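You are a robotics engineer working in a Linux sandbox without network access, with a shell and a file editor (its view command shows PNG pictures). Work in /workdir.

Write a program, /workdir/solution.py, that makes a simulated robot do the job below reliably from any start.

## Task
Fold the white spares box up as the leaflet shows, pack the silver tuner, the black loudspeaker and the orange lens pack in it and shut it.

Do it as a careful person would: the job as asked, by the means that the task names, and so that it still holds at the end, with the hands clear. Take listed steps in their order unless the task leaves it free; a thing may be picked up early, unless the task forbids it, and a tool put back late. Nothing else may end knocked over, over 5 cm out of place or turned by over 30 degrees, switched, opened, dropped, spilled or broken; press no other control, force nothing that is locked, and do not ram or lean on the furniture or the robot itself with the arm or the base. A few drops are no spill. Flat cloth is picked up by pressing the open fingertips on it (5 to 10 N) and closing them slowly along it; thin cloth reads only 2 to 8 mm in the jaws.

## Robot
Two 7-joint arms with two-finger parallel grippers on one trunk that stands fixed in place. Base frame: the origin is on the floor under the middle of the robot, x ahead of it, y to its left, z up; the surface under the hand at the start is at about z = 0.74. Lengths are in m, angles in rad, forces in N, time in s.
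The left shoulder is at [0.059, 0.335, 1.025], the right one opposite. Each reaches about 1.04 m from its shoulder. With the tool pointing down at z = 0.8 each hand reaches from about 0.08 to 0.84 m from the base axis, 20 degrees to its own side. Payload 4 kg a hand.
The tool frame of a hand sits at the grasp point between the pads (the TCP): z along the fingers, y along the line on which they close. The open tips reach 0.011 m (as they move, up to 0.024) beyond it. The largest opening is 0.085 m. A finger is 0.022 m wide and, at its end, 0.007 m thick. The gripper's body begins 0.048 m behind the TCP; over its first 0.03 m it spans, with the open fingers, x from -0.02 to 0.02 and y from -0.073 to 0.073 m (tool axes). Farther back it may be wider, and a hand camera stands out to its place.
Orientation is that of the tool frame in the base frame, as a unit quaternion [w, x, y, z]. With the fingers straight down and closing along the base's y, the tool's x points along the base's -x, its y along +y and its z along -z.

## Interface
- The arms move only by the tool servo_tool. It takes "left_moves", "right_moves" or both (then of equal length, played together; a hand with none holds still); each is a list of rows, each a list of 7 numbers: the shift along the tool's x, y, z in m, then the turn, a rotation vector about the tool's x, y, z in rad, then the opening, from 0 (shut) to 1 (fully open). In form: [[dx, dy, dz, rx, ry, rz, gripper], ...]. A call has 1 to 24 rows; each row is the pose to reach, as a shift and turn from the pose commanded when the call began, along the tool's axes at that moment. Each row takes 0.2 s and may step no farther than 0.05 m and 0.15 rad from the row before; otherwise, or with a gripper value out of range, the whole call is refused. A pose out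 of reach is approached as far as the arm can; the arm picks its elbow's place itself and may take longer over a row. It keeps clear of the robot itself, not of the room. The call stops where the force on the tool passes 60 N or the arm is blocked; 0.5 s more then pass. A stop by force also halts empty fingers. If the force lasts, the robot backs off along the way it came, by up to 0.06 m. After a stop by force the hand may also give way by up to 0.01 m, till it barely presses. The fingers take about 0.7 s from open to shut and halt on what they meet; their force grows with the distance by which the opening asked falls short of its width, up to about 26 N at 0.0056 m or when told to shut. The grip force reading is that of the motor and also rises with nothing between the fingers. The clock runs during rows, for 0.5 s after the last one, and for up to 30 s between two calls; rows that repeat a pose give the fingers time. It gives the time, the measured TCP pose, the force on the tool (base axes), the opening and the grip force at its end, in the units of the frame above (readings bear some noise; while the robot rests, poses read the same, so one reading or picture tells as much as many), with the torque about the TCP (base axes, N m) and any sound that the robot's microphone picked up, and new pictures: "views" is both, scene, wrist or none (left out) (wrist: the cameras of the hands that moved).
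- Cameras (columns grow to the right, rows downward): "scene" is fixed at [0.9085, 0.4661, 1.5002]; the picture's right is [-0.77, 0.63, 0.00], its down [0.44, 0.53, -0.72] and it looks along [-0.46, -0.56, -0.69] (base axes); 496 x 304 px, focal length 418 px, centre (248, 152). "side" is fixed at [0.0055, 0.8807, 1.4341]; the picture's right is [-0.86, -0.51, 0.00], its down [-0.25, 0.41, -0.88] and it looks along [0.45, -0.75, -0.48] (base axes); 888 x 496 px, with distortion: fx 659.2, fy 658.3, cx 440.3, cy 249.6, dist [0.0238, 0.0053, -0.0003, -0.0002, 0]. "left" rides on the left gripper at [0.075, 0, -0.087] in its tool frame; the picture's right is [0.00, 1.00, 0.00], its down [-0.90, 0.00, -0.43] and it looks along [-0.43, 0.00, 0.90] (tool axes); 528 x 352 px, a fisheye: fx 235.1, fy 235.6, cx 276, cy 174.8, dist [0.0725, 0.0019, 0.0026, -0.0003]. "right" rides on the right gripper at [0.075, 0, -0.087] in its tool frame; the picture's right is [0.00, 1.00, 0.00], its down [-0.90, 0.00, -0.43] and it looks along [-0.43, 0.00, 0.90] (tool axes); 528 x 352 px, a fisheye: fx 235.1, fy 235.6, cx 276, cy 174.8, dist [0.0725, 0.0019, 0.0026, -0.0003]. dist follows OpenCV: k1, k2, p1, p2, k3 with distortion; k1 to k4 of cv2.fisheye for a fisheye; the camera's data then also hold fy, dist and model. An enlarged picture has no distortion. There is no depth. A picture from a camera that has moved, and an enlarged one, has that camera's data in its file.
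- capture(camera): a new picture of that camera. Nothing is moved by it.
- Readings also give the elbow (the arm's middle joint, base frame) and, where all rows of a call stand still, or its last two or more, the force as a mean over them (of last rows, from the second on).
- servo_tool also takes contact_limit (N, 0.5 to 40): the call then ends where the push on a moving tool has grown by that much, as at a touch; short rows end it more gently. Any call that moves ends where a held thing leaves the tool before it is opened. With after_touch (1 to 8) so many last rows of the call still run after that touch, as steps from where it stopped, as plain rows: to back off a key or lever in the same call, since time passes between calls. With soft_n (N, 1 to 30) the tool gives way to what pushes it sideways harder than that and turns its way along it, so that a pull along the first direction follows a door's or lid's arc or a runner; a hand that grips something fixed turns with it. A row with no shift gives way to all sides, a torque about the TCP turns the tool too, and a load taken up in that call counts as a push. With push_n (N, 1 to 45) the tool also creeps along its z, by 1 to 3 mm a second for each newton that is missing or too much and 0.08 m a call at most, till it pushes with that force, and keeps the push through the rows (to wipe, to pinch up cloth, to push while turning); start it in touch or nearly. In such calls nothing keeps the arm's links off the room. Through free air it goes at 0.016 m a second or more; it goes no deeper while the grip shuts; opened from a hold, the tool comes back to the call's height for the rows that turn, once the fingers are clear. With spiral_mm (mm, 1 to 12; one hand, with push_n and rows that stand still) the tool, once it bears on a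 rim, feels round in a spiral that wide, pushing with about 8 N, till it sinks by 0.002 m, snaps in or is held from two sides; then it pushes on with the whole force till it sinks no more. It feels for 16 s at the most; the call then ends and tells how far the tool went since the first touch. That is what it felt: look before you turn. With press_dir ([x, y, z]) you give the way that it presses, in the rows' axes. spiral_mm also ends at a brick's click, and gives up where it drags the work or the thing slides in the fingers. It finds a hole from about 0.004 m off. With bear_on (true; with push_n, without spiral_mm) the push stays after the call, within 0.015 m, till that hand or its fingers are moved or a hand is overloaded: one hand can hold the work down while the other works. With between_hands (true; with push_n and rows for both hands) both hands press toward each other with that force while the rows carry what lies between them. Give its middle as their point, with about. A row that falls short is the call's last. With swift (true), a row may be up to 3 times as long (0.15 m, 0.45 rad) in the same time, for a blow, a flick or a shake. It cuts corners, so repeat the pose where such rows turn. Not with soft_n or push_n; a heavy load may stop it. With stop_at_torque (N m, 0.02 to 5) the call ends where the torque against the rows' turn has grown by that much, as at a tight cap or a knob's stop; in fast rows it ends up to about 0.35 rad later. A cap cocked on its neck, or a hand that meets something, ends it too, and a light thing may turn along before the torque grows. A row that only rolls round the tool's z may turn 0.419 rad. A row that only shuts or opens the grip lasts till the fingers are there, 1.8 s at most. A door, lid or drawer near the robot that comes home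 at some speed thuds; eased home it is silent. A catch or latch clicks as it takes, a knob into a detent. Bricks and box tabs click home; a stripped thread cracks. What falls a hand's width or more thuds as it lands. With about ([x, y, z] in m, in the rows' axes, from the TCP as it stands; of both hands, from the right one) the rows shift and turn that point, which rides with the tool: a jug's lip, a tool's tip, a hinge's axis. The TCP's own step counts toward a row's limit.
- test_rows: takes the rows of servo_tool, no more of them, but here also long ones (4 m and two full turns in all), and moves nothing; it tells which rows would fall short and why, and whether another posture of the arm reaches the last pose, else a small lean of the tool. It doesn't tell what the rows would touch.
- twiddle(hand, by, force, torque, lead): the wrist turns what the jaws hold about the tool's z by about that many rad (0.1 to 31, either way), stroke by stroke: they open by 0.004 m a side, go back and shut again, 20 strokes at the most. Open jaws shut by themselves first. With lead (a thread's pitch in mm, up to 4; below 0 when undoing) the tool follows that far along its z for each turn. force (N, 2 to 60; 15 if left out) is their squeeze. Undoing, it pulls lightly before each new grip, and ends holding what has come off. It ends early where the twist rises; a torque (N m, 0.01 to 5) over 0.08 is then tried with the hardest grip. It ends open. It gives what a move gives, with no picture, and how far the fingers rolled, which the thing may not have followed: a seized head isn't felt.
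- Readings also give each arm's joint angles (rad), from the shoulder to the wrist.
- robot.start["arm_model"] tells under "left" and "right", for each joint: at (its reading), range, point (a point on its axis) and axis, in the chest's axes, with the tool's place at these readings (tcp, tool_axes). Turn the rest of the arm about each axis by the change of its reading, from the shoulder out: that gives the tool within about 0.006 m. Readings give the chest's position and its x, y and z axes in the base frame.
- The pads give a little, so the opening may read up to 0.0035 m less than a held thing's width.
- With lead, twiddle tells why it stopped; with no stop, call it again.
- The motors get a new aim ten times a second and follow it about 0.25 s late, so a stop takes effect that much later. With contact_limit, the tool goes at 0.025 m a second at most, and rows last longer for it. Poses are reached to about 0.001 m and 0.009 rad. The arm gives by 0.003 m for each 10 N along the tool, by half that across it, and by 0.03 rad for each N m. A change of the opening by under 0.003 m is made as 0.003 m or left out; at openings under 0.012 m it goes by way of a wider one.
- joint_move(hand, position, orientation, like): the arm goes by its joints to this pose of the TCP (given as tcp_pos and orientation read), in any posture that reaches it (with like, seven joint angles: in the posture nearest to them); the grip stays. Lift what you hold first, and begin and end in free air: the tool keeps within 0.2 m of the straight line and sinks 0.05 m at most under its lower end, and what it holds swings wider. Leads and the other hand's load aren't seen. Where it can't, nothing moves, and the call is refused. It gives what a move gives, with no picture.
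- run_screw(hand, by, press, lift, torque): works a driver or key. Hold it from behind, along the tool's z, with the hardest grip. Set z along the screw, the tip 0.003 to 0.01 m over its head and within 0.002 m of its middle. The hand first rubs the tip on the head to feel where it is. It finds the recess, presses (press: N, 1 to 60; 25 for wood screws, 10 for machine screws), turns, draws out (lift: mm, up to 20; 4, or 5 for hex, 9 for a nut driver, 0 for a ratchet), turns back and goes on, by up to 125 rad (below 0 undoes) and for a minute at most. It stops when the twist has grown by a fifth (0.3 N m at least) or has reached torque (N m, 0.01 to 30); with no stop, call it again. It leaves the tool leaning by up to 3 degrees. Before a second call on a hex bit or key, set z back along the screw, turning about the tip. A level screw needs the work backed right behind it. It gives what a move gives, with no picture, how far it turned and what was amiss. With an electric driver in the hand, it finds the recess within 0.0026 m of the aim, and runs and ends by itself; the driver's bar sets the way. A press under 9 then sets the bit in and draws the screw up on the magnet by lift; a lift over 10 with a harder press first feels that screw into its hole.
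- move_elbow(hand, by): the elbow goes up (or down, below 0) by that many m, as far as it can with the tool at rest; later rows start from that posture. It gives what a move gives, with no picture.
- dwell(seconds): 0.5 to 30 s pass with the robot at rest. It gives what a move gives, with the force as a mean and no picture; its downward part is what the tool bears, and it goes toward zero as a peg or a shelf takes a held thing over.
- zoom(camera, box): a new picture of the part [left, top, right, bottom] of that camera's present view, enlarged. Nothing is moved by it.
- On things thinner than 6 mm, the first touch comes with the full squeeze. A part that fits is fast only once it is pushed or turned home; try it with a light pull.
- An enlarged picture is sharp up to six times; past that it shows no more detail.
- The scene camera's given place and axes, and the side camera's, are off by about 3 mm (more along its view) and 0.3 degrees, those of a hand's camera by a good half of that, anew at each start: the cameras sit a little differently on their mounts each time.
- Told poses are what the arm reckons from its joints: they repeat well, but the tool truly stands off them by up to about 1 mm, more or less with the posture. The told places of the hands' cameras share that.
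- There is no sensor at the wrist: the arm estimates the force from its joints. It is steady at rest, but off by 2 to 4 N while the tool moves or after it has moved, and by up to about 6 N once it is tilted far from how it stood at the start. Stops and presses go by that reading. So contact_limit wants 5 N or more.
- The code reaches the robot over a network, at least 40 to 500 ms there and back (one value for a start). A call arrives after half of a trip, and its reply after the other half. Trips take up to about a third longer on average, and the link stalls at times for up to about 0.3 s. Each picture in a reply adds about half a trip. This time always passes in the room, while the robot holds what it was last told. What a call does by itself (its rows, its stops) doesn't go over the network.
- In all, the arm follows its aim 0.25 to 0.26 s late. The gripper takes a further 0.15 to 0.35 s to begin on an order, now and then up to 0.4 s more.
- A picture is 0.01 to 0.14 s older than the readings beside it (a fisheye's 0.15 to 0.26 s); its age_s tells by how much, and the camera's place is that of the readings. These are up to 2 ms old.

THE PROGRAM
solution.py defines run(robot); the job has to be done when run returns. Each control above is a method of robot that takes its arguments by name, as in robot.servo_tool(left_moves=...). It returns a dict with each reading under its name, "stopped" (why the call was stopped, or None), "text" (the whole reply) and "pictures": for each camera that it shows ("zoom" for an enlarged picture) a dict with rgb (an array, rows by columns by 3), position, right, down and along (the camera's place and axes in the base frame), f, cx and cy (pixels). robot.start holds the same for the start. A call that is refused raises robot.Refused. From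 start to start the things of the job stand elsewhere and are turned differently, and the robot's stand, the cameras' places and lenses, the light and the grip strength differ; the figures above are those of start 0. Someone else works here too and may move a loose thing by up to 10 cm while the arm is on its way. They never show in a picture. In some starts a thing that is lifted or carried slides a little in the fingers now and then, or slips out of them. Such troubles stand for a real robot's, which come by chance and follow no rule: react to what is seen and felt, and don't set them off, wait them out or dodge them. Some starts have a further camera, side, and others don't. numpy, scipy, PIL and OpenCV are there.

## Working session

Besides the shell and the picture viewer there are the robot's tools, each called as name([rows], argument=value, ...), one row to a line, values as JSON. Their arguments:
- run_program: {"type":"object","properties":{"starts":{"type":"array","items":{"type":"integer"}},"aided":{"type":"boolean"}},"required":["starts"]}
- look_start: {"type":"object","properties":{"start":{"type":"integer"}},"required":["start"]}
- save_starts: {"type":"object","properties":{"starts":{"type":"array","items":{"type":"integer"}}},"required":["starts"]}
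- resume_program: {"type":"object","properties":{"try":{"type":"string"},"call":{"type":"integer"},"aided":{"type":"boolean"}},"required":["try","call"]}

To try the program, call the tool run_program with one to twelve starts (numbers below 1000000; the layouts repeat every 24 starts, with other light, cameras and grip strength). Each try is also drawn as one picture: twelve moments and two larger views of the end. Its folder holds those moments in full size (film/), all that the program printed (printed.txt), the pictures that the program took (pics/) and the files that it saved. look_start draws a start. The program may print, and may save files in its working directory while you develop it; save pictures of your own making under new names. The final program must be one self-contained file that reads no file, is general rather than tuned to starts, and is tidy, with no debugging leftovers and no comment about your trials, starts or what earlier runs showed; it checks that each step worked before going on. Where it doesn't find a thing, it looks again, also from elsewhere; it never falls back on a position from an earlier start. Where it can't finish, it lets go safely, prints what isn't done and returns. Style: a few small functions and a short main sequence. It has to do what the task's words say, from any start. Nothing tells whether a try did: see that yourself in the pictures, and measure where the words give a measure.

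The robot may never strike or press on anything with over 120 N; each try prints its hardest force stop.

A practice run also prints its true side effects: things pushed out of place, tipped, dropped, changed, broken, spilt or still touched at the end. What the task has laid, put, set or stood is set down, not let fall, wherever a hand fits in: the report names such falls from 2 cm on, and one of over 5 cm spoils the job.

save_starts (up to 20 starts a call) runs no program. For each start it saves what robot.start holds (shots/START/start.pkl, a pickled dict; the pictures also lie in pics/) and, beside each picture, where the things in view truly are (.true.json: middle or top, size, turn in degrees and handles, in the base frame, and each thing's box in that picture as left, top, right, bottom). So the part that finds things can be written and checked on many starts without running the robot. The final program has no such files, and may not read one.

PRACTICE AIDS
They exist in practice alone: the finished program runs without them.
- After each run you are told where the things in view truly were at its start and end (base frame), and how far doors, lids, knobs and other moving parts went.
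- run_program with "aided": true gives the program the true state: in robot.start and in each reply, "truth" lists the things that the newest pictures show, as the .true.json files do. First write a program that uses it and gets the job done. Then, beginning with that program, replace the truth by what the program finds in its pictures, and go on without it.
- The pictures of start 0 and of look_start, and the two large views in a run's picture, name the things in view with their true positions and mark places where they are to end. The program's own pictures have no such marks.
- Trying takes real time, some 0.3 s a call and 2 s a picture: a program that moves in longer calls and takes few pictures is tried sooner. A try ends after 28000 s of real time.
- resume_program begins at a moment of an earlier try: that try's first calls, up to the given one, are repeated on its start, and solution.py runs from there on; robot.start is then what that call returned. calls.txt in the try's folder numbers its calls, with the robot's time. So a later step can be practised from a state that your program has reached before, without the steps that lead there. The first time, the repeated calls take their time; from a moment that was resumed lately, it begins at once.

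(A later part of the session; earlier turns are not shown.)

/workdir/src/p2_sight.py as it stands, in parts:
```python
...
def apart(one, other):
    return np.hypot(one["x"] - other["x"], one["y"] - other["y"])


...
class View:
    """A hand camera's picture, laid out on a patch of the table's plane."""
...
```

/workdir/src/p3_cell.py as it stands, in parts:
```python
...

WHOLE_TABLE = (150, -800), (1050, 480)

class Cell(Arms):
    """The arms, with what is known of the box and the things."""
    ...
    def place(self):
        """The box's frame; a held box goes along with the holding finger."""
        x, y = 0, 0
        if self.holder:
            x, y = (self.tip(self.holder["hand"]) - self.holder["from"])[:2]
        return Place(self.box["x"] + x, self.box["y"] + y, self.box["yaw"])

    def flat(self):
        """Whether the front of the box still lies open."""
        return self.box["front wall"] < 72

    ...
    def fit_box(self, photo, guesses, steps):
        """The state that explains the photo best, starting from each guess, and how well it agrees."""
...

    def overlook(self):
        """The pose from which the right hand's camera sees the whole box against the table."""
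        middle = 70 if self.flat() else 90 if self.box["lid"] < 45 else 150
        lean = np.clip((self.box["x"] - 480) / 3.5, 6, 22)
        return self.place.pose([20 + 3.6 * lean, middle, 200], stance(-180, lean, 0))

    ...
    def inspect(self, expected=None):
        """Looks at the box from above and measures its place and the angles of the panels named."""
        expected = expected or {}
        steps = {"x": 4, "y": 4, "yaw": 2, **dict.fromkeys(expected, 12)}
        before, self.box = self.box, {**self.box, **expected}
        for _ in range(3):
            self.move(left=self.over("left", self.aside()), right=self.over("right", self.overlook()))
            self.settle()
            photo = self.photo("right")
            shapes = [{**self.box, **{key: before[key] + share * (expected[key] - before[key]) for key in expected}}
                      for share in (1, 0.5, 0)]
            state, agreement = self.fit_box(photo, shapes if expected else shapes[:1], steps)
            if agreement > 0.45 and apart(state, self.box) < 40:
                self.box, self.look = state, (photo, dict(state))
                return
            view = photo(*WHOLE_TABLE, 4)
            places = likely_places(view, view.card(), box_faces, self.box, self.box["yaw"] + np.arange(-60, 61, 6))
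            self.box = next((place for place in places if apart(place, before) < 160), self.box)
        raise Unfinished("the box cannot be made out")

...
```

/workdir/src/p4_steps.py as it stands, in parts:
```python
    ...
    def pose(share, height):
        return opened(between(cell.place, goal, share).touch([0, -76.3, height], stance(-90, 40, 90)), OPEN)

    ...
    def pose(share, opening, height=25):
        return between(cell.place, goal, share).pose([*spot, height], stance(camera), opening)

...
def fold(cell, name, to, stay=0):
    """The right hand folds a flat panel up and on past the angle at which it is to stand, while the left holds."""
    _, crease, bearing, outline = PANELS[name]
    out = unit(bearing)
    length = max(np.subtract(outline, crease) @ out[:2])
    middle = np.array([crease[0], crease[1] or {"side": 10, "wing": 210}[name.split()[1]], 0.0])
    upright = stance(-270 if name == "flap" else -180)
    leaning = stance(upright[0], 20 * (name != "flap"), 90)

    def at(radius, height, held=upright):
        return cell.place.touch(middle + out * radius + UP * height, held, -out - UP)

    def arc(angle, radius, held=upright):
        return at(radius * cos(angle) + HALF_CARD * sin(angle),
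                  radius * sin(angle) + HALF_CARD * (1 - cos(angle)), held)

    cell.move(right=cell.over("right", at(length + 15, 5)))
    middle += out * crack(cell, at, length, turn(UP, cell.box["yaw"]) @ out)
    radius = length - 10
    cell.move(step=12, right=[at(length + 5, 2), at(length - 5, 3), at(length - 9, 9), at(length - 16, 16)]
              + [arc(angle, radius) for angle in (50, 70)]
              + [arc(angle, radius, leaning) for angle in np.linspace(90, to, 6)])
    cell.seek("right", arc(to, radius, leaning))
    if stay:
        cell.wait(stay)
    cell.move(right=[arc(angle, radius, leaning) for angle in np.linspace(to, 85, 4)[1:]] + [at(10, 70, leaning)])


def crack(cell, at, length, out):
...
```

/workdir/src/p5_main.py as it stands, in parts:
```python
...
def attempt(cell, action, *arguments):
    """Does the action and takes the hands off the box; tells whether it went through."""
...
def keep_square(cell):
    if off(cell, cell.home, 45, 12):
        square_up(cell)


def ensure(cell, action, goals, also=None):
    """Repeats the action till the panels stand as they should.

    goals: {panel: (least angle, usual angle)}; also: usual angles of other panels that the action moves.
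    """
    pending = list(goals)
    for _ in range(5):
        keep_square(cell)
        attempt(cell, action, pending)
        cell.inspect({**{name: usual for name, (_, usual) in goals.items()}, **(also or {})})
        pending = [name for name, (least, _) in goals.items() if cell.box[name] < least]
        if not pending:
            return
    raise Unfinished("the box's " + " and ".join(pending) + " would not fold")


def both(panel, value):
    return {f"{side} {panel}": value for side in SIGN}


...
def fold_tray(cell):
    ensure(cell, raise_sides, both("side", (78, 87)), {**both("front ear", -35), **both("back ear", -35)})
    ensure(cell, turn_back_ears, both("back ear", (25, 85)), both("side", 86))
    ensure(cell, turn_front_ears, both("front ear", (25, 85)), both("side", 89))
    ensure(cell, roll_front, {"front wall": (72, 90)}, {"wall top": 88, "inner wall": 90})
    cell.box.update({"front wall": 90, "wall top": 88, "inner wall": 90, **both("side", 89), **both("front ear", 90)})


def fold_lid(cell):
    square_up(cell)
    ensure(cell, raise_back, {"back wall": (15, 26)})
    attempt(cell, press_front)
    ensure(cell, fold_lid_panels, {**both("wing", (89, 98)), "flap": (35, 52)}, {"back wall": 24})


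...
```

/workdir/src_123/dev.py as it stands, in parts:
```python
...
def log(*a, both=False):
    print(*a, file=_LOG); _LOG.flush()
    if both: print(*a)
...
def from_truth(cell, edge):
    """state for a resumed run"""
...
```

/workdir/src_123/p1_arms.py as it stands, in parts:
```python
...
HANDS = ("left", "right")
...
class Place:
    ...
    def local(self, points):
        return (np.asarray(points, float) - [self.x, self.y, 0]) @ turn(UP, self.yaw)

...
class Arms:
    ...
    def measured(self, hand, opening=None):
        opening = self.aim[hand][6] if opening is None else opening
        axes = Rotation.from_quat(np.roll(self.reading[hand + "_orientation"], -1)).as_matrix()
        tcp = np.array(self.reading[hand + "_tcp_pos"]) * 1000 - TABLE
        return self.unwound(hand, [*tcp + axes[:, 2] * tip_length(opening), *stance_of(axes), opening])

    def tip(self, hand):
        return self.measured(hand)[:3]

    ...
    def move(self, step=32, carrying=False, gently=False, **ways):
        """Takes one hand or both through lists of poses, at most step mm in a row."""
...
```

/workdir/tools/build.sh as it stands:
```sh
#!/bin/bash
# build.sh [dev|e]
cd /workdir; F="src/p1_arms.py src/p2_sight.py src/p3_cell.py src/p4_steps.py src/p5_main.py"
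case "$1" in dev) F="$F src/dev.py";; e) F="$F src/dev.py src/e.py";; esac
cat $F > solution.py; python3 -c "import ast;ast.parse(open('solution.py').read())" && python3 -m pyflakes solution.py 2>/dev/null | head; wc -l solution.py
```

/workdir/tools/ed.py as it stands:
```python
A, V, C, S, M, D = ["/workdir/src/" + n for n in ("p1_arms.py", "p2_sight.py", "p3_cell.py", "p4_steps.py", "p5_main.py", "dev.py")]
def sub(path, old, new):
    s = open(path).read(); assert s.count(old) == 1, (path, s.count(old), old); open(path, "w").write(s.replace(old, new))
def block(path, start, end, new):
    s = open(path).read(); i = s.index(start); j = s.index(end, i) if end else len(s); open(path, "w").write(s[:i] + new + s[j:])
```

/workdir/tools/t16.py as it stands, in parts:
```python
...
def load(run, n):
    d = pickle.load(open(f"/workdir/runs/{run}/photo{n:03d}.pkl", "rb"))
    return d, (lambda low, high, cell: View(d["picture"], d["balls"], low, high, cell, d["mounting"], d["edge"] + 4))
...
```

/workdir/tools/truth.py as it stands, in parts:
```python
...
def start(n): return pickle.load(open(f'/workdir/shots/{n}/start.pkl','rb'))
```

```bash
cd /workdir && cat > src/e.py <<'EOF'
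def run(robot):
    cell = Cell(robot)
    print(robot.start["text"][:1500])
    for h in HANDS: print(h, np.round(cell.measured(h), 1))
    from_truth(cell, 400)
    for h in HANDS: print(h, np.round(cell.place.local(cell.tip(h)), 1))
    print(cell.box)
    robot.capture(camera="scene")
EOF
sh tools/build.sh e; grep -E "fold|crack" runs/126_start68/log.txt | tail -42 | cut -c1-170
```

```text
1371 solution.py
[54] 98s fold:774: L[1,-14,4]F[-4,2,30]w0 R[65,4,25]F[12,1,21]w0 box[-1,0,1]y1t0 NS=144 NBE=-18 NFE=-18 
[56] 101s fold:780: L[1,-14,4]F[-3,2,31]w0 R[109,4,72]F[-1,0,1]w0 box[-1,0,1]y1t0 NS=82 NBE=-36 NFE=-36 
[57] 104s fold:771: L[1,-14,4]F[-3,2,31]w0 R[-160,12,3]F[1,-1,1]w0 box[-1,0,1]y1t0 
[58] 106s crack:789: L[1,-14,4]F[-3,2,31]w0 R[-152,13,-1]F[-2,-1,3]w0 box[-1,0,1]y1t0 
[59] 108s crack:792: L[1,-14,4]F[1,-1,34]w0 R[-146,14,1]F[-14,0,0]w0 box[-1,0,1]y0t0 FS=2 
[60] 108s crack:792: L[1,-14,4]F[4,-2,34]w0 R[-146,15,0]F[-17,1,2]w0 box[0,0,1]y-1t0 
[61] 110s crack:801: L[1,-14,4]F[4,-2,34]w0 R[-127,15,39]F[-9,2,7]w0 box[0,0,1]y-1t0 FS=54 
[62] 112s crack:803: L[1,-14,4]F[4,-2,34]w0 R[-152,12,7]F[1,-1,2]w0 box[0,0,1]y-1t0 FS=23 
[63] 116s fold:774: L[1,-14,4]F[4,-2,34]w0 R[-66,6,28]F[-6,1,16]w0 box[0,0,1]y-1t0 FS=141 FFE=-11 FBE=-11 
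[67] 122s fold:780: L[1,-14,4]F[4,-2,34]w0 R[-106,6,72]F[0,0,1]w0 box[0,0,1]y-1t0 FS=88 FFE=-40 FBE=-40 
[164] 328s fold_lid_panels:963: L[-1,161,94]F[1,1,0]w0 R[0,341,201]F[-1,-1,0]w0 box[0,0,1]y-1t0 
[165] 330s fold_lid_panels:965: L[0,201,8]F[0,1,1]w0 R[0,341,201]F[-1,-1,0]w0 box[0,7,32]y-1t22 BW=24 
[168] 336s fold:771: L[0,200,4]F[4,-3,37]w0 R[151,211,6]F[-1,0,1]w0 box[0,8,35]y-1t24 
[169] 337s crack:789: L[0,200,4]F[4,-3,37]w0 R[142,212,0]F[1,-1,-1]w0 box[0,8,35]y-1t24 
[170] 339s crack:792: L[0,200,4]F[3,-2,36]w0 R[135,211,0]F[15,-3,6]w0 box[0,8,35]y-1t24 
[171] 340s crack:792: L[0,200,4]F[3,-2,36]w0 R[135,211,0]F[18,-3,7]w0 box[-1,8,35]y-1t24 
[172] 341s crack:801: L[0,200,4]F[-1,1,34]w0 R[127,212,24]F[20,0,6]w0 box[1,7,35]y0t24 NW=36 
[173] 343s crack:803: L[0,200,4]F[-1,1,35]w0 R[144,211,9]F[0,-1,2]w0 box[1,7,35]y0t24 NW=14 
[174] 346s fold:774: L[0,200,4]F[-1,1,35]w0 R[62,205,13]F[1,-1,6]w0 box[1,7,35]y0t24 NW=163 
[177] 353s fold:779: L[0,200,4]F[-1,1,35]w0 R[62,203,9]F[0,0,4]w0 box[1,7,35]y0t24 
[178] 355s fold:780: L[0,200,4]F[-1,1,35]w0 R[104,205,73]F[0,-2,1]w0 box[1,7,35]y0t24 NW=99 
[179] 359s fold:771: L[0,200,4]F[-1,1,35]w0 R[-149,212,6]F[0,0,1]w0 box[1,7,35]y0t24 
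[180] 361s crack:789: L[0,200,4]F[-1,1,35]w0 R[-141,212,-1]F[-1,-1,1]w0 box[1,7,35]y0t24 
[181] 362s crack:792: L[0,200,4]F[-1,1,36]w0 R[-133,212,3]F[-15,-3,-1]w0 box[1,7,35]y0t24 FW=5 
[182] 364s crack:792: L[0,200,4]F[0,1,36]w0 R[-133,212,2]F[-16,-2,0]w0 box[1,7,35]y0t24 
[183] 364s crack:792: L[0,200,4]F[1,0,36]w0 R[-133,212,1]F[-19,0,2]w0 box[1,7,35]y0t24 FW=2 
[184] 366s crack:792: L[0,200,4]F[1,0,36]w0 R[-133,212,0]F[-19,-1,2]w0 box[0,7,35]y0t24 
[185] 367s crack:801: L[0,200,4]F[1,0,37]w0 R[-117,213,33]F[-12,0,7]w0 box[1,8,35]y0t24 FW=53 
[186] 369s crack:803: L[0,200,4]F[1,1,36]w0 R[-141,212,8]F[-1,-1,0]w0 box[1,8,35]y0t24 FW=23 
[187] 372s fold:774: L[0,200,4]F[1,1,36]w0 R[-60,206,13]F[0,0,5]w0 box[1,8,35]y0t24 FW=162 
[190] 379s fold:779: L[0,200,4]F[1,1,36]w0 R[-60,203,10]F[-1,1,5]w0 box[1,8,35]y0t24 
[191] 381s fold:780: L[0,200,4]F[1,1,36]w0 R[-100,206,72]F[0,-1,1]w0 box[1,8,35]y0t24 FW=100 
[192] 385s fold:771: L[0,200,4]F[1,1,36]w0 R[0,352,7]F[-1,-1,0]w0 box[1,8,35]y0t24 
[193] 387s crack:789: L[0,200,4]F[1,1,36]w0 R[0,343,0]F[-1,-1,1]w0 box[1,8,35]y0t24 
[194] 388s crack:792: L[0,200,4]F[1,1,36]w0 R[0,336,0]F[0,13,1]w0 box[1,8,35]y0t24 
[195] 390s crack:792: L[0,200,4]F[1,0,36]w0 R[0,336,0]F[-1,17,1]w0 box[1,8,35]y0t24 
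[196] 391s crack:801: L[0,200,4]F[1,0,36]w0 R[0,327,25]F[3,20,10]w0 box[1,8,35]y0t24 F=37 
[197] 392s crack:803: L[0,200,4]F[1,0,37]w0 R[0,346,9]F[0,-1,1]w0 box[1,7,35]y0t24 F=14 
[198] 396s fold:774: L[0,200,4]F[1,0,36]w0 R[-1,295,33]F[0,4,2]w0 box[0,7,35]y0t24 F=94 
[200] 398s fold:780: L[0,200,4]F[1,1,36]w0 R[0,307,70]F[0,-2,-1]w0 box[0,7,35]y0t24 F=50 
[201] 402s fold_lid_panels:972: L[0,200,4]F[1,1,36]w0 R[0,351,151]F[0,-2,2]w0 box[1,8,35]y0t24 
[202] 405s fold_lid_panels:973: L[0,144,105]F[-1,1,1]w0 R[0,351,151]F[0,-2,2]w0 box[0,0,1]y0t0 
```

resume_program(try="125_start68", call=182, aided=true)

```text
start 68: the program ran to its end; ended at 361 s after 4 calls; force stops 0; side effects: sb box lid is still touched; picture: runs/127_start68/film.png
truly, at the start (base frame, m): white spares box middle [0.559, -0.072, 0.741], turned -149.0 degrees; silver tuner middle [0.473, 0.208, 0.748], turned -174.0 degrees; white spares box inside top [0.56, -0.073, 0.743], turned -149.0 degrees; black loudspeaker middle [0.587, 0.264, 0.749], turned -128.0 degrees; orange lens pack middle [0.696, 0.1, 0.75], turned 27.0 degrees; black panel frame middle [0.516, 0.465, 0.744], turned -90.0 degrees; white spares box right side middle [0.464, -0.13, 0.741], turned to 0.0 degrees (shut 90.0, open 0.0); white spares box right back ear middle [0.52, -0.22, 0.741], turned to 0.0 degrees (shut 90.0, open 0.0); white spares box back wall middle [0.615, -0.163, 0.741], turned to -0.0 degrees (shut 90.0, open 0.0); small diffuser middle [0.696, 0.455, 0.761], turned -90.0 degrees; white spares box right front ear middle [0.408, -0.038, 0.741], turned to -0.0 degrees (shut 90.0, open 0.0); white spares box front wall middle [0.504, 0.019, 0.741], turned to -0.0 degrees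 (shut 90.0, open 0.0); plate rest middle [0.696, 0.455, 0.75], turned -90.0 degrees; white spares box right lid wing middle [0.583, -0.304, 0.741], turned to 0.0 degrees (shut 90.0, open 0.0); white spares box left side middle [0.654, -0.014, 0.741], turned to 0.0 degrees (shut 90.0, open 0.0); white spares box lid middle [0.667, -0.249, 0.741], turned to 0.0 degrees (shut 90.0, open 0.0)
truly, at the end (base frame, m): white spares box middle [0.565, -0.023, 0.773], turned -179.0 degrees; silver tuner middle [0.473, 0.208, 0.748], turned -174.0 degrees; white spares box inside top [0.565, -0.025, 0.774], turned -179.0 degrees; black loudspeaker middle [0.587, 0.264, 0.749], turned -128.0 degrees; orange lens pack middle [0.696, 0.1, 0.75], turned 27.0 degrees; white spares box lid middle [0.568, -0.224, 0.741], turned to -0.0 degrees (shut 90.0, open 0.0); white spares box back wall middle [0.566, -0.123, 0.741], turned to 22.8 degrees (shut 90.0, open 0.0); white spares box right lid wing middle [0.488, -0.228, 0.76], turned to 98.2 degrees (shut 90.0, open 0.0); white spares box left lid wing middle [0.669, -0.226, 0.742], turned to 0.2 degrees (shut 90.0, open 0.0); white spares box left back ear middle [0.625, -0.106, 0.765], turned to 85.9 degrees (shut 90.0, open 0.0); white spares box right back ear middle [0.507, -0.106, 0.765], turned to 87.6 degrees (shut 90.0, open 0.0); white spares box lid flap middle [0.569, -0.32, 0.742], turned to 0.1 degrees (shut 90.0, open 0.0); white spares box left side middle [0.652, -0.031, 0.796], turned to 89.6 degrees (shut 90.0, open 0.0); white spares box right side middle [0.479, -0.033, 0.796], turned to 89.9 degrees (shut 90.0, open 0.0); white spares box inner wall middle [0.565, 0.037, 0.825], turned to 86.3 degrees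 (shut 90.0, open 0.0); white spares box wall top middle [0.565, 0.031, 0.849], turned to 92.8 degrees (shut 90.0, open 0.0)
truly, parts that move: white spares box right side turns from 90 (shut) to 0 (open) degrees: 0 at the start, 0 to 160.6 on the way, 89.9 at the end; white spares box right back ear turns from 90 (shut) to 0 (open) degrees: 0 at the start, -77.6 to 170.1 on the way, 87.6 at the end; white spares box back wall turns from 90 (shut) to 0 (open) degrees: -0 at the start, -2.1 to 77.2 on the way, 22.8 at the end; white spares box right front ear turns from 90 (shut) to 0 (open) degrees: -0 at the start, -77.6 to 170.2 on the way, 89.6 at the end; white spares box front wall turns from 90 (shut) to 0 (open) degrees: -0 at the start, -0 to 90.6 on the way, 89.4 at the end; white spares box right lid wing turns from 90 (shut) to 0 (open) degrees: 0 at the start, 0 to 167.4 on the way, 98.2 at the end; white spares box left side turns from 90 (shut) to 0 (open) degrees: 0 at the start, 0 to 161 on the way, 89.6 at the end; white spares box lid turns from 90 (shut) to 0 (open) degrees: 0 at the start, -0.9 to 1 on the way, -0 at the end
time: 359.4
left_tcp_pos: [0.5702, -0.1995, 0.7651]
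left_orientation: [-0.021, -0.018, 0.946, -0.322]
left_contact_force: [-2.1, 0.8, 3.6]
left_torque: [0.33, -0.22, 0.06]
left_gripper_width: 0.0
left_grip_force: 32.1
left_joint angles: [0.232, 1.295, -0.866, 1.121, 0.389, 0.597, 2.391]
left_elbow: [0.4539, 0.2451, 1.144]
right_tcp_pos: [0.5582, -0.2253, 0.8547]
right_orientation: [-0.062, 0.992, 0.018, -0.108]
right_contact_force: [0.3, 0.7, 1.9]
right_torque: [-0.21, 0.07, 0.05]
right_gripper_width: 0.0
right_grip_force: 33.3
right_joint angles: [0.171, 0.796, 0.101, 1.326, -0.223, 1.237, 0.038]
right_elbow: [0.3582, -0.284, 1.3188]
right joints allow a turn about the tool's z of: [3.665, -3.84]
chest position: [-0.0002, 0.0001, 1.0247]
chest axes: [[1.0, 0.0003, 0.0003], [-0.0003, 1.0, 0.0001], [-0.0003, -0.0001, 1.0]]
stops so far: 1
stopped in row 8 (right hand): the arm was blocked (hand on the other arm); the commanded pose is now the measured one
left [ 569.5 -214.4    5.8  182.2    1.7   37.6    0. ]
right [ 552.9 -222.4   91.1  362.1   12.5   -6.9    0. ]
left [ -2.1 193.    5.8]
right [ 14.5 200.9  91.1]
{'base': 0.0, 'front wall': 0, 'wall top': 92.8, 'inner wall': 86.3, 'back wall': 22.8, 'lid': -0.0, 'flap': 0.1, 'near side': 89.9, 'near front ear': 0, 'near back ear': 87.6, 'near wing': 98.2, 'far side': 89.6, 'far front ear': 0, 'far back ear': 85.9, 'far wing': 0.2, 'x': np.float64(565.2772303555877), 'y': np.float64(-21.376217860065143), 'yaw': np.float64(180.62645471120794)}
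```

```bash
cd /workdir && cat > /tmp/f1.py <<'EOF'
import sys
sys.path.insert(0, "tools")
from ed import *
sub(S, """    cell.move(right=[arc(angle, radius, leaning) for angle in np.linspace(to, 85, 4)[1:]] + [at(10, 70, leaning)])
""", """    cell.move(right=[arc(angle, radius, leaning) for angle in np.linspace(to, 85, 4)[1:]]
              + [at(10, 70, leaning), cell.place.pose([0, middle[1] + 70, 100], leaning)])
""")
sub(C, """    def overlook(self):
        \"\"\"The pose from which the right hand's camera sees the whole box against the table.\"\"\"
        middle = 70 if self.flat() else 90 if self.box["lid"] < 45 else 150
""", """    def overlook(self, panels):
        \"\"\"The pose from which the right hand's camera sees the whole box, and these panels against the table.\"\"\"
        middle = 70 if self.flat() else 150 if self.box["lid"] > 45 else FLAP_VIEW[0] if "flap" in panels else 90
""")
sub(C, "self.overlook()", "self.overlook(expected)")
sub(C, "WHOLE_TABLE = (150", "FLAP_VIEW = [230]\nWHOLE_TABLE = (150")
EOF
python3 /tmp/f1.py
cat > src/e.py <<'EOF'
def run(robot):
    cell = Cell(robot); from_truth(cell, 400)
    cell.box.update({"front wall": 90, "wall top": 88, "inner wall": 90, **both("side", 89), **both("front ear", 90), **both("back ear", 85), "back wall": 26, "lid": 0, "flap": 0, **both("wing", 0)})
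    start = dict(cell.box)
    for middle in (90, 170, 210, 250, 290):
        FLAP_VIEW[0] = middle; cell.box = dict(start); log("middle", middle)
        cell.inspect({**both("wing", 98), "flap": 52, "back wall": 24})
EOF
sh tools/build.sh e
grep -h "FIT confirm" runs/121*/log.txt runs/123*/log.txt | grep -oE "err [-0-9.]+,[-0-9.]+" | sed 's/err //' | awk -F, '{d=sqrt($1*$1+$2*$2); printf "%d\n", d}' | sort -n | uniq -c
```

```text
1372 solution.py
     35 0
     80 1
     51 2
     10 3
     18 4
      2 5
      2 6
      9 7
```

resume_program(try="125_start68", call=187, aided=true)

```text
start 68: the program ran to its end; ended at 388 s after 18 calls; force stops 0; side effects: none; picture: runs/128_start68/film.png
truly, at the start (base frame, m): white spares box middle [0.559, -0.072, 0.741], turned -149.0 degrees; silver tuner middle [0.473, 0.208, 0.748], turned -174.0 degrees; white spares box inside top [0.56, -0.073, 0.743], turned -149.0 degrees; black loudspeaker middle [0.587, 0.264, 0.749], turned -128.0 degrees; orange lens pack middle [0.696, 0.1, 0.75], turned 27.0 degrees; black panel frame middle [0.516, 0.465, 0.744], turned -90.0 degrees; white spares box right side middle [0.464, -0.13, 0.741], turned to 0.0 degrees (shut 90.0, open 0.0); white spares box right back ear middle [0.52, -0.22, 0.741], turned to 0.0 degrees (shut 90.0, open 0.0); white spares box back wall middle [0.615, -0.163, 0.741], turned to -0.0 degrees (shut 90.0, open 0.0); small diffuser middle [0.696, 0.455, 0.761], turned -90.0 degrees; white spares box right front ear middle [0.408, -0.038, 0.741], turned to -0.0 degrees (shut 90.0, open 0.0); white spares box front wall middle [0.504, 0.019, 0.741], turned to -0.0 degrees (shut 90.0, open 0.0); plate rest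 middle [0.696, 0.455, 0.75], turned -90.0 degrees; white spares box right lid wing middle [0.583, -0.304, 0.741], turned to 0.0 degrees (shut 90.0, open 0.0); white spares box left side middle [0.654, -0.014, 0.741], turned to 0.0 degrees (shut 90.0, open 0.0); white spares box lid middle [0.667, -0.249, 0.741], turned to 0.0 degrees (shut 90.0, open 0.0)
truly, at the end (base frame, m): white spares box middle [0.565, -0.016, 0.741], turned -179.0 degrees; silver tuner middle [0.473, 0.208, 0.748], turned -174.0 degrees; white spares box inside top [0.565, -0.018, 0.743], turned -179.0 degrees; black loudspeaker middle [0.587, 0.264, 0.749], turned -128.0 degrees; orange lens pack middle [0.696, 0.1, 0.75], turned 27.0 degrees; white spares box lid flap middle [0.569, -0.303, 0.825], turned to 0.1 degrees (shut 90.0, open 0.0); white spares box right lid wing middle [0.488, -0.211, 0.808], turned to 98.2 degrees (shut 90.0, open 0.0); white spares box lid middle [0.568, -0.214, 0.789], turned to -0.8 degrees (shut 90.0, open 0.0); white spares box wall top middle [0.564, 0.063, 0.79], turned to 92.8 degrees (shut 90.0, open 0.0); white spares box front wall middle [0.564, 0.066, 0.766], turned to 89.4 degrees (shut 90.0, open 0.0); white spares box inner wall middle [0.564, 0.059, 0.766], turned to 86.3 degrees (shut 90.0, open 0.0); white spares box left front ear middle [0.622, 0.063, 0.766], turned to 89.6 degrees (shut 90.0, open 0.0); white spares box right front ear middle [0.507, 0.062, 0.766], turned to 89.6 degrees (shut 90.0, open 0.0); black panel frame middle [0.516, 0.465, 0.744], turned -90.0 degrees; small diffuser middle [0.696, 0.455, 0.761], turned -90.0 degrees; white spares box left lid wing middle [0.668, -0.216, 0.79], turned to 0.2 degrees (shut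 90.0, open 0.0)
truly, parts that move: white spares box right side turns from 90 (shut) to 0 (open) degrees: 0 at the start, 0 to 89.9 on the way, 89.9 at the end; white spares box right back ear turns from 90 (shut) to 0 (open) degrees: 0 at the start, 0 to 87.6 on the way, 87.6 at the end; white spares box back wall turns from 90 (shut) to 0 (open) degrees: -0 at the start, -0 to 22.8 on the way, 22.7 at the end; white spares box right front ear turns from 90 (shut) to 0 (open) degrees: -0 at the start, -0 to 89.6 on the way, 89.6 at the end; white spares box front wall turns from 90 (shut) to 0 (open) degrees: -0 at the start, -0 to 89.4 on the way, 89.4 at the end; white spares box right lid wing turns from 90 (shut) to 0 (open) degrees: 0 at the start, 0 to 98.2 on the way, 98.2 at the end; white spares box left side turns from 90 (shut) to 0 (open) degrees: 0 at the start, 0 to 89.6 on the way, 89.6 at the end; white spares box lid turns from 90 (shut) to 0 (open) degrees: 0 at the start, -0.8 to 0 on the way, -0.8 at the end
```

resume_program(try="126_start68", call=205, aided=true)

```text
start 68: the program ran to its end; ended at 430 s after 18 calls; force stops 0; side effects: none; picture: runs/129_start68/film.png
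truly, at the start (base frame, m): white spares box middle [0.559, -0.072, 0.741], turned -149.0 degrees; silver tuner middle [0.473, 0.208, 0.748], turned -174.0 degrees; white spares box inside top [0.56, -0.073, 0.743], turned -149.0 degrees; black loudspeaker middle [0.587, 0.264, 0.749], turned -128.0 degrees; orange lens pack middle [0.696, 0.1, 0.75], turned 27.0 degrees; black panel frame middle [0.516, 0.465, 0.744], turned -90.0 degrees; white spares box right side middle [0.464, -0.13, 0.741], turned to 0.0 degrees (shut 90.0, open 0.0); white spares box right back ear middle [0.52, -0.22, 0.741], turned to 0.0 degrees (shut 90.0, open 0.0); white spares box back wall middle [0.615, -0.163, 0.741], turned to -0.0 degrees (shut 90.0, open 0.0); small diffuser middle [0.696, 0.455, 0.761], turned -90.0 degrees; white spares box right front ear middle [0.408, -0.038, 0.741], turned to -0.0 degrees (shut 90.0, open 0.0); white spares box front wall middle [0.504, 0.019, 0.741], turned to -0.0 degrees (shut 90.0, open 0.0); plate rest middle [0.696, 0.455, 0.75], turned -90.0 degrees; white spares box right lid wing middle [0.583, -0.304, 0.741], turned to 0.0 degrees (shut 90.0, open 0.0); white spares box left side middle [0.654, -0.014, 0.741], turned to 0.0 degrees (shut 90.0, open 0.0); white spares box lid middle [0.667, -0.249, 0.741], turned to 0.0 degrees (shut 90.0, open 0.0)
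truly, at the end (base frame, m): white spares box middle [0.558, -0.021, 0.741], turned -179.0 degrees; silver tuner middle [0.473, 0.208, 0.748], turned -174.0 degrees; white spares box inside top [0.558, -0.023, 0.743], turned -179.0 degrees; black loudspeaker middle [0.587, 0.264, 0.749], turned -128.0 degrees; orange lens pack middle [0.696, 0.1, 0.75], turned 27.0 degrees; white spares box lid flap middle [0.561, -0.295, 0.839], turned to 50.3 degrees (shut 90.0, open 0.0); white spares box right lid wing middle [0.481, -0.215, 0.809], turned to 99.4 degrees (shut 90.0, open 0.0); white spares box lid middle [0.56, -0.218, 0.79], turned to -0.8 degrees (shut 90.0, open 0.0); white spares box wall top middle [0.557, 0.058, 0.79], turned to 92.4 degrees (shut 90.0, open 0.0); white spares box front wall middle [0.557, 0.061, 0.766], turned to 89.4 degrees (shut 90.0, open 0.0); white spares box inner wall middle [0.557, 0.054, 0.766], turned to 86.7 degrees (shut 90.0, open 0.0); white spares box left front ear middle [0.615, 0.058, 0.766], turned to 89.6 degrees (shut 90.0, open 0.0); white spares box right front ear middle [0.5, 0.057, 0.766], turned to 89.6 degrees (shut 90.0, open 0.0); white spares box left lid wing middle [0.639, -0.213, 0.809], turned to 99.6 degrees (shut 90.0, open 0.0); black panel frame middle [0.516, 0.465, 0.744], turned -90.0 degrees; small diffuser middle [0.696, 0.455, 0.761], turned -90.0 degrees
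truly, parts that move: white spares box right side turns from 90 (shut) to 0 (open) degrees: 0 at the start, 0 to 160.5 on the way, 89.5 at the end; white spares box right back ear turns from 90 (shut) to 0 (open) degrees: 0 at the start, -74.5 to 168.9 on the way, 86.7 at the end; white spares box back wall turns from 90 (shut) to 0 (open) degrees: -0 at the start, -2.1 to 77.6 on the way, 23.3 at the end; white spares box right front ear turns from 90 (shut) to 0 (open) degrees: -0 at the start, -74.5 to 165.2 on the way, 89.6 at the end; white spares box front wall turns from 90 (shut) to 0 (open) degrees: -0 at the start, -0 to 90.8 on the way, 89.4 at the end; white spares box right lid wing turns from 90 (shut) to 0 (open) degrees: 0 at the start, 0 to 168.9 on the way, 99.4 at the end; white spares box left side turns from 90 (shut) to 0 (open) degrees: 0 at the start, 0 to 161.3 on the way, 89.5 at the end; white spares box lid turns from 90 (shut) to 0 (open) degrees: 0 at the start, -0.9 to 1 on the way, -0.8 at the end
```

```bash
cd /workdir && grep -hE "FIT|middle|EXC" runs/128*/log.txt runs/129*/log.txt | cut -c1-150
```

```text
middle 90
[6] FIT inspect:562 q0.64 at 565.1,-13.7,180.7 err 0.0,2.2,0.0 NW 98(98) FW 72 F 7(0) BW 24(23) 
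middle 170
[9] FIT inspect:562 q0.55 at 566.6,-15.5,180.2 err 1.5,0.5,-0.5 NW 97(98) FW 74 F 0(0) BW 24(23) 
middle 210
[12] FIT inspect:562 q0.54 at 565.6,-17.0,180.7 err 0.6,-1.0,-0.0 NW 97(98) FW 72(0) F 2(0) BW 22(23) 
middle 250
[15] FIT inspect:562 q0.54 at 566.1,-15.5,180.7 err 1.1,0.5,-0.0 NW 97(98) FW 74(0) F 0(0) BW 21(23) 
middle 290
[18] FIT inspect:562 q0.59 at 566.6,-15.2,180.4 NW 97(98) FW 2(0) F 0(0) BW 22 
middle 90
[6] FIT inspect:562 q0.67 at 557.1,-18.5,180.8 err -1.0,2.2,0.0 NW 98(99) FW 100 F 42(50) BW 24(23) 
middle 170
[9] FIT inspect:562 q0.63 at 557.9,-18.7,180.8 err -0.1,2.0,0.1 NW 98(99) FW 101(100) F 39(50) BW 24(23) 
middle 210
[12] FIT inspect:562 q0.62 at 557.1,-16.7,180.8 err -0.9,4.0,0.1 NW 98(99) FW 101(100) F 41(50) BW 24(23) 
middle 250
[15] FIT inspect:562 q0.62 at 557.6,-16.2,180.8 NW 98(99) FW 102(100) F 40(50) BW 24 
middle 290
[18] FIT inspect:562 q0.60 at 557.9,-17.5,180.6 NW 98(99) FW 102(100) F 42(50) BW 24 
```

```bash
cd /workdir && cat > tools/t17.py <<'EOF'
import sys, glob, pickle, numpy as np
from multiprocessing import Pool
src = "".join(open(f"/workdir/src/{f}.py").read() for f in ("p1_arms", "p2_sight", "p3_cell"))
exec(src)
def one(path):
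    d = pickle.load(open(path, "rb"))
    if d["caller"] != "confirm" or d["box"]["flap"] < 20: return None
    photo = lambda low, high, cell: View(d["picture"], d["balls"], low, high, cell, d["mounting"], d["edge"] + 4)
    out = []
    box = d["box"]
    for guess, steps in ((box, {}), ({**box, "flap": 52, "back wall": 23}, {}), (box, {"flap": 12}), (box, {"flap": 12, "back wall": 4})):
        s, q = Cell.fit_box(None, photo, [guess], {"x": 8, "y": 8, **steps})
        out.append(apart(s, box))
    return path.split("/")[-2], path[-7:-4], np.round(out, 1).tolist(), round(box["flap"]), round(box["back wall"])
if __name__ == "__main__":
    files = sorted(f for p in ("111", "121", "123") for f in glob.glob(f"/workdir/runs/{p}*/photo*.pkl"))
    R = [r for r in Pool(4).map(one, files) if r]
    A = np.array([r[2] for r in R]); print(len(R), "mean", A.mean(0).round(1), "p90", np.percentile(A, 90, axis=0), "max", A.max(0))
    for r in R:
        if max(r[2]) > 6: print(r)
EOF
python3 tools/t17.py
```

```text
156 mean [2.8 2.  1.8 1.6] p90 [5.1  3.2  4.   2.95] max [8.9 4.1 5.  4.5]
('123_start58', '206', [7.8, 2.5, 4.6, 3.2], 42, 20)
('123_start58', '212', [8.7, 2.5, 4.6, 3.0], 42, 20)
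('123_start58', '224', [7.2, 3.2, 3.6, 2.5], 42, 20)
('123_start58', '230', [7.2, 3.2, 3.6, 3.0], 42, 20)
('123_start58', '242', [7.0, 1.5, 3.9, 2.5], 42, 20)
('123_start58', '248', [8.9, 1.6, 3.9, 2.5], 42, 20)
```

```bash
cd /workdir && cat > /tmp/f2.py <<'EOF'
import sys
sys.path.insert(0, "tools")
from ed import *
sub(C, """        middle = 70 if self.flat() else 150 if self.box["lid"] > 45 else FLAP_VIEW[0] if "flap" in panels else 90
""", """        middle = 70 if self.flat() else 170 if "flap" in panels or self.box["lid"] > 45 else 90
""")
sub(C, "FLAP_VIEW = [230]\n", "")
sub(M, """    pending = list(goals)
    for _ in range(5):
        keep_square(cell)
        attempt(cell, action, pending)
        cell.inspect({**{name: usual for name, (_, usual) in goals.items()}, **(also or {})})
        pending = [name for name, (least, _) in goals.items() if cell.box[name] < least]
        if not pending:
            return
""", """    pending, usual = list(goals), {**{name: angle for name, (_, angle) in goals.items()}, **also}
    for _ in range(5):
        keep_square(cell)
        attempt(cell, action, pending)
        cell.inspect(usual)
        pending = [name for name, (least, _) in goals.items() if cell.box[name] < least]
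        if not pending:
            cell.box.update(usual)
            return
""")
sub(M, "def ensure(cell, action, goals, also=None):", "def ensure(cell, action, goals, also):")
sub(M, """{**both("front ear", -35), **both("back ear", -35)})""", """{**both("front ear", -40), **both("back ear", -40)})""")
sub(M, """both("back ear", (25, 85)), both("side", 86))""", """both("back ear", (25, 86)), both("side", 85))""")
sub(M, """both("front ear", (25, 85)), both("side", 89))""", """both("front ear", (25, 88)), both("side", 89))""")
sub(M, """    cell.box.update({"front wall": 90, "wall top": 88, "inner wall": 90, **both("side", 89), **both("front ear", 90)})
""", "")
sub(M, """{"back wall": (15, 26)})""", """{"back wall": (15, 26)}, {})""")
sub(M, """"flap": (35, 52)}, {"back wall": 24})""", """"flap": (26, 52)}, {"back wall": 23})""")
EOF
python3 /tmp/f2.py; sed -n '/^def ensure/,/^def retrieve/p' src/p5_main.py; sh tools/build.sh dev
```

```text
def ensure(cell, action, goals, also):
    """Repeats the action till the panels stand as they should.

    goals: {panel: (least angle, usual angle)}; also: usual angles of other panels that the action moves.
    """
    pending, usual = list(goals), {**{name: angle for name, (_, angle) in goals.items()}, **also}
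    for _ in range(5):
        keep_square(cell)
        attempt(cell, action, pending)
        cell.inspect(usual)
        pending = [name for name, (least, _) in goals.items() if cell.box[name] < least]
        if not pending:
            cell.box.update(usual)
            return
    raise Unfinished("the box's " + " and ".join(pending) + " would not fold")


def both(panel, value):
    return {f"{side} {panel}": value for side in SIGN}


def find_all(cell):
    cell.survey()
    attempt(cell, Cell.calibrate)
    cell.inspect()
    square_up(cell)


def fold_tray(cell):
    ensure(cell, raise_sides, both("side", (78, 87)), {**both("front ear", -40), **both("back ear", -40)})
    ensure(cell, turn_back_ears, both("back ear", (25, 86)), both("side", 85))
    ensure(cell, turn_front_ears, both("front ear", (25, 88)), both("side", 89))
    ensure(cell, roll_front, {"front wall": (72, 90)}, {"wall top": 88, "inner wall": 90})


def fold_lid(cell):
    square_up(cell)
    ensure(cell, raise_back, {"back wall": (15, 26)}, {})
    attempt(cell, press_front)
    ensure(cell, fold_lid_panels, {**both("wing", (89, 98)), "flap": (26, 52)}, {"back wall": 23})


def retrieve(cell, name, earlier):
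1364 solution.py
```

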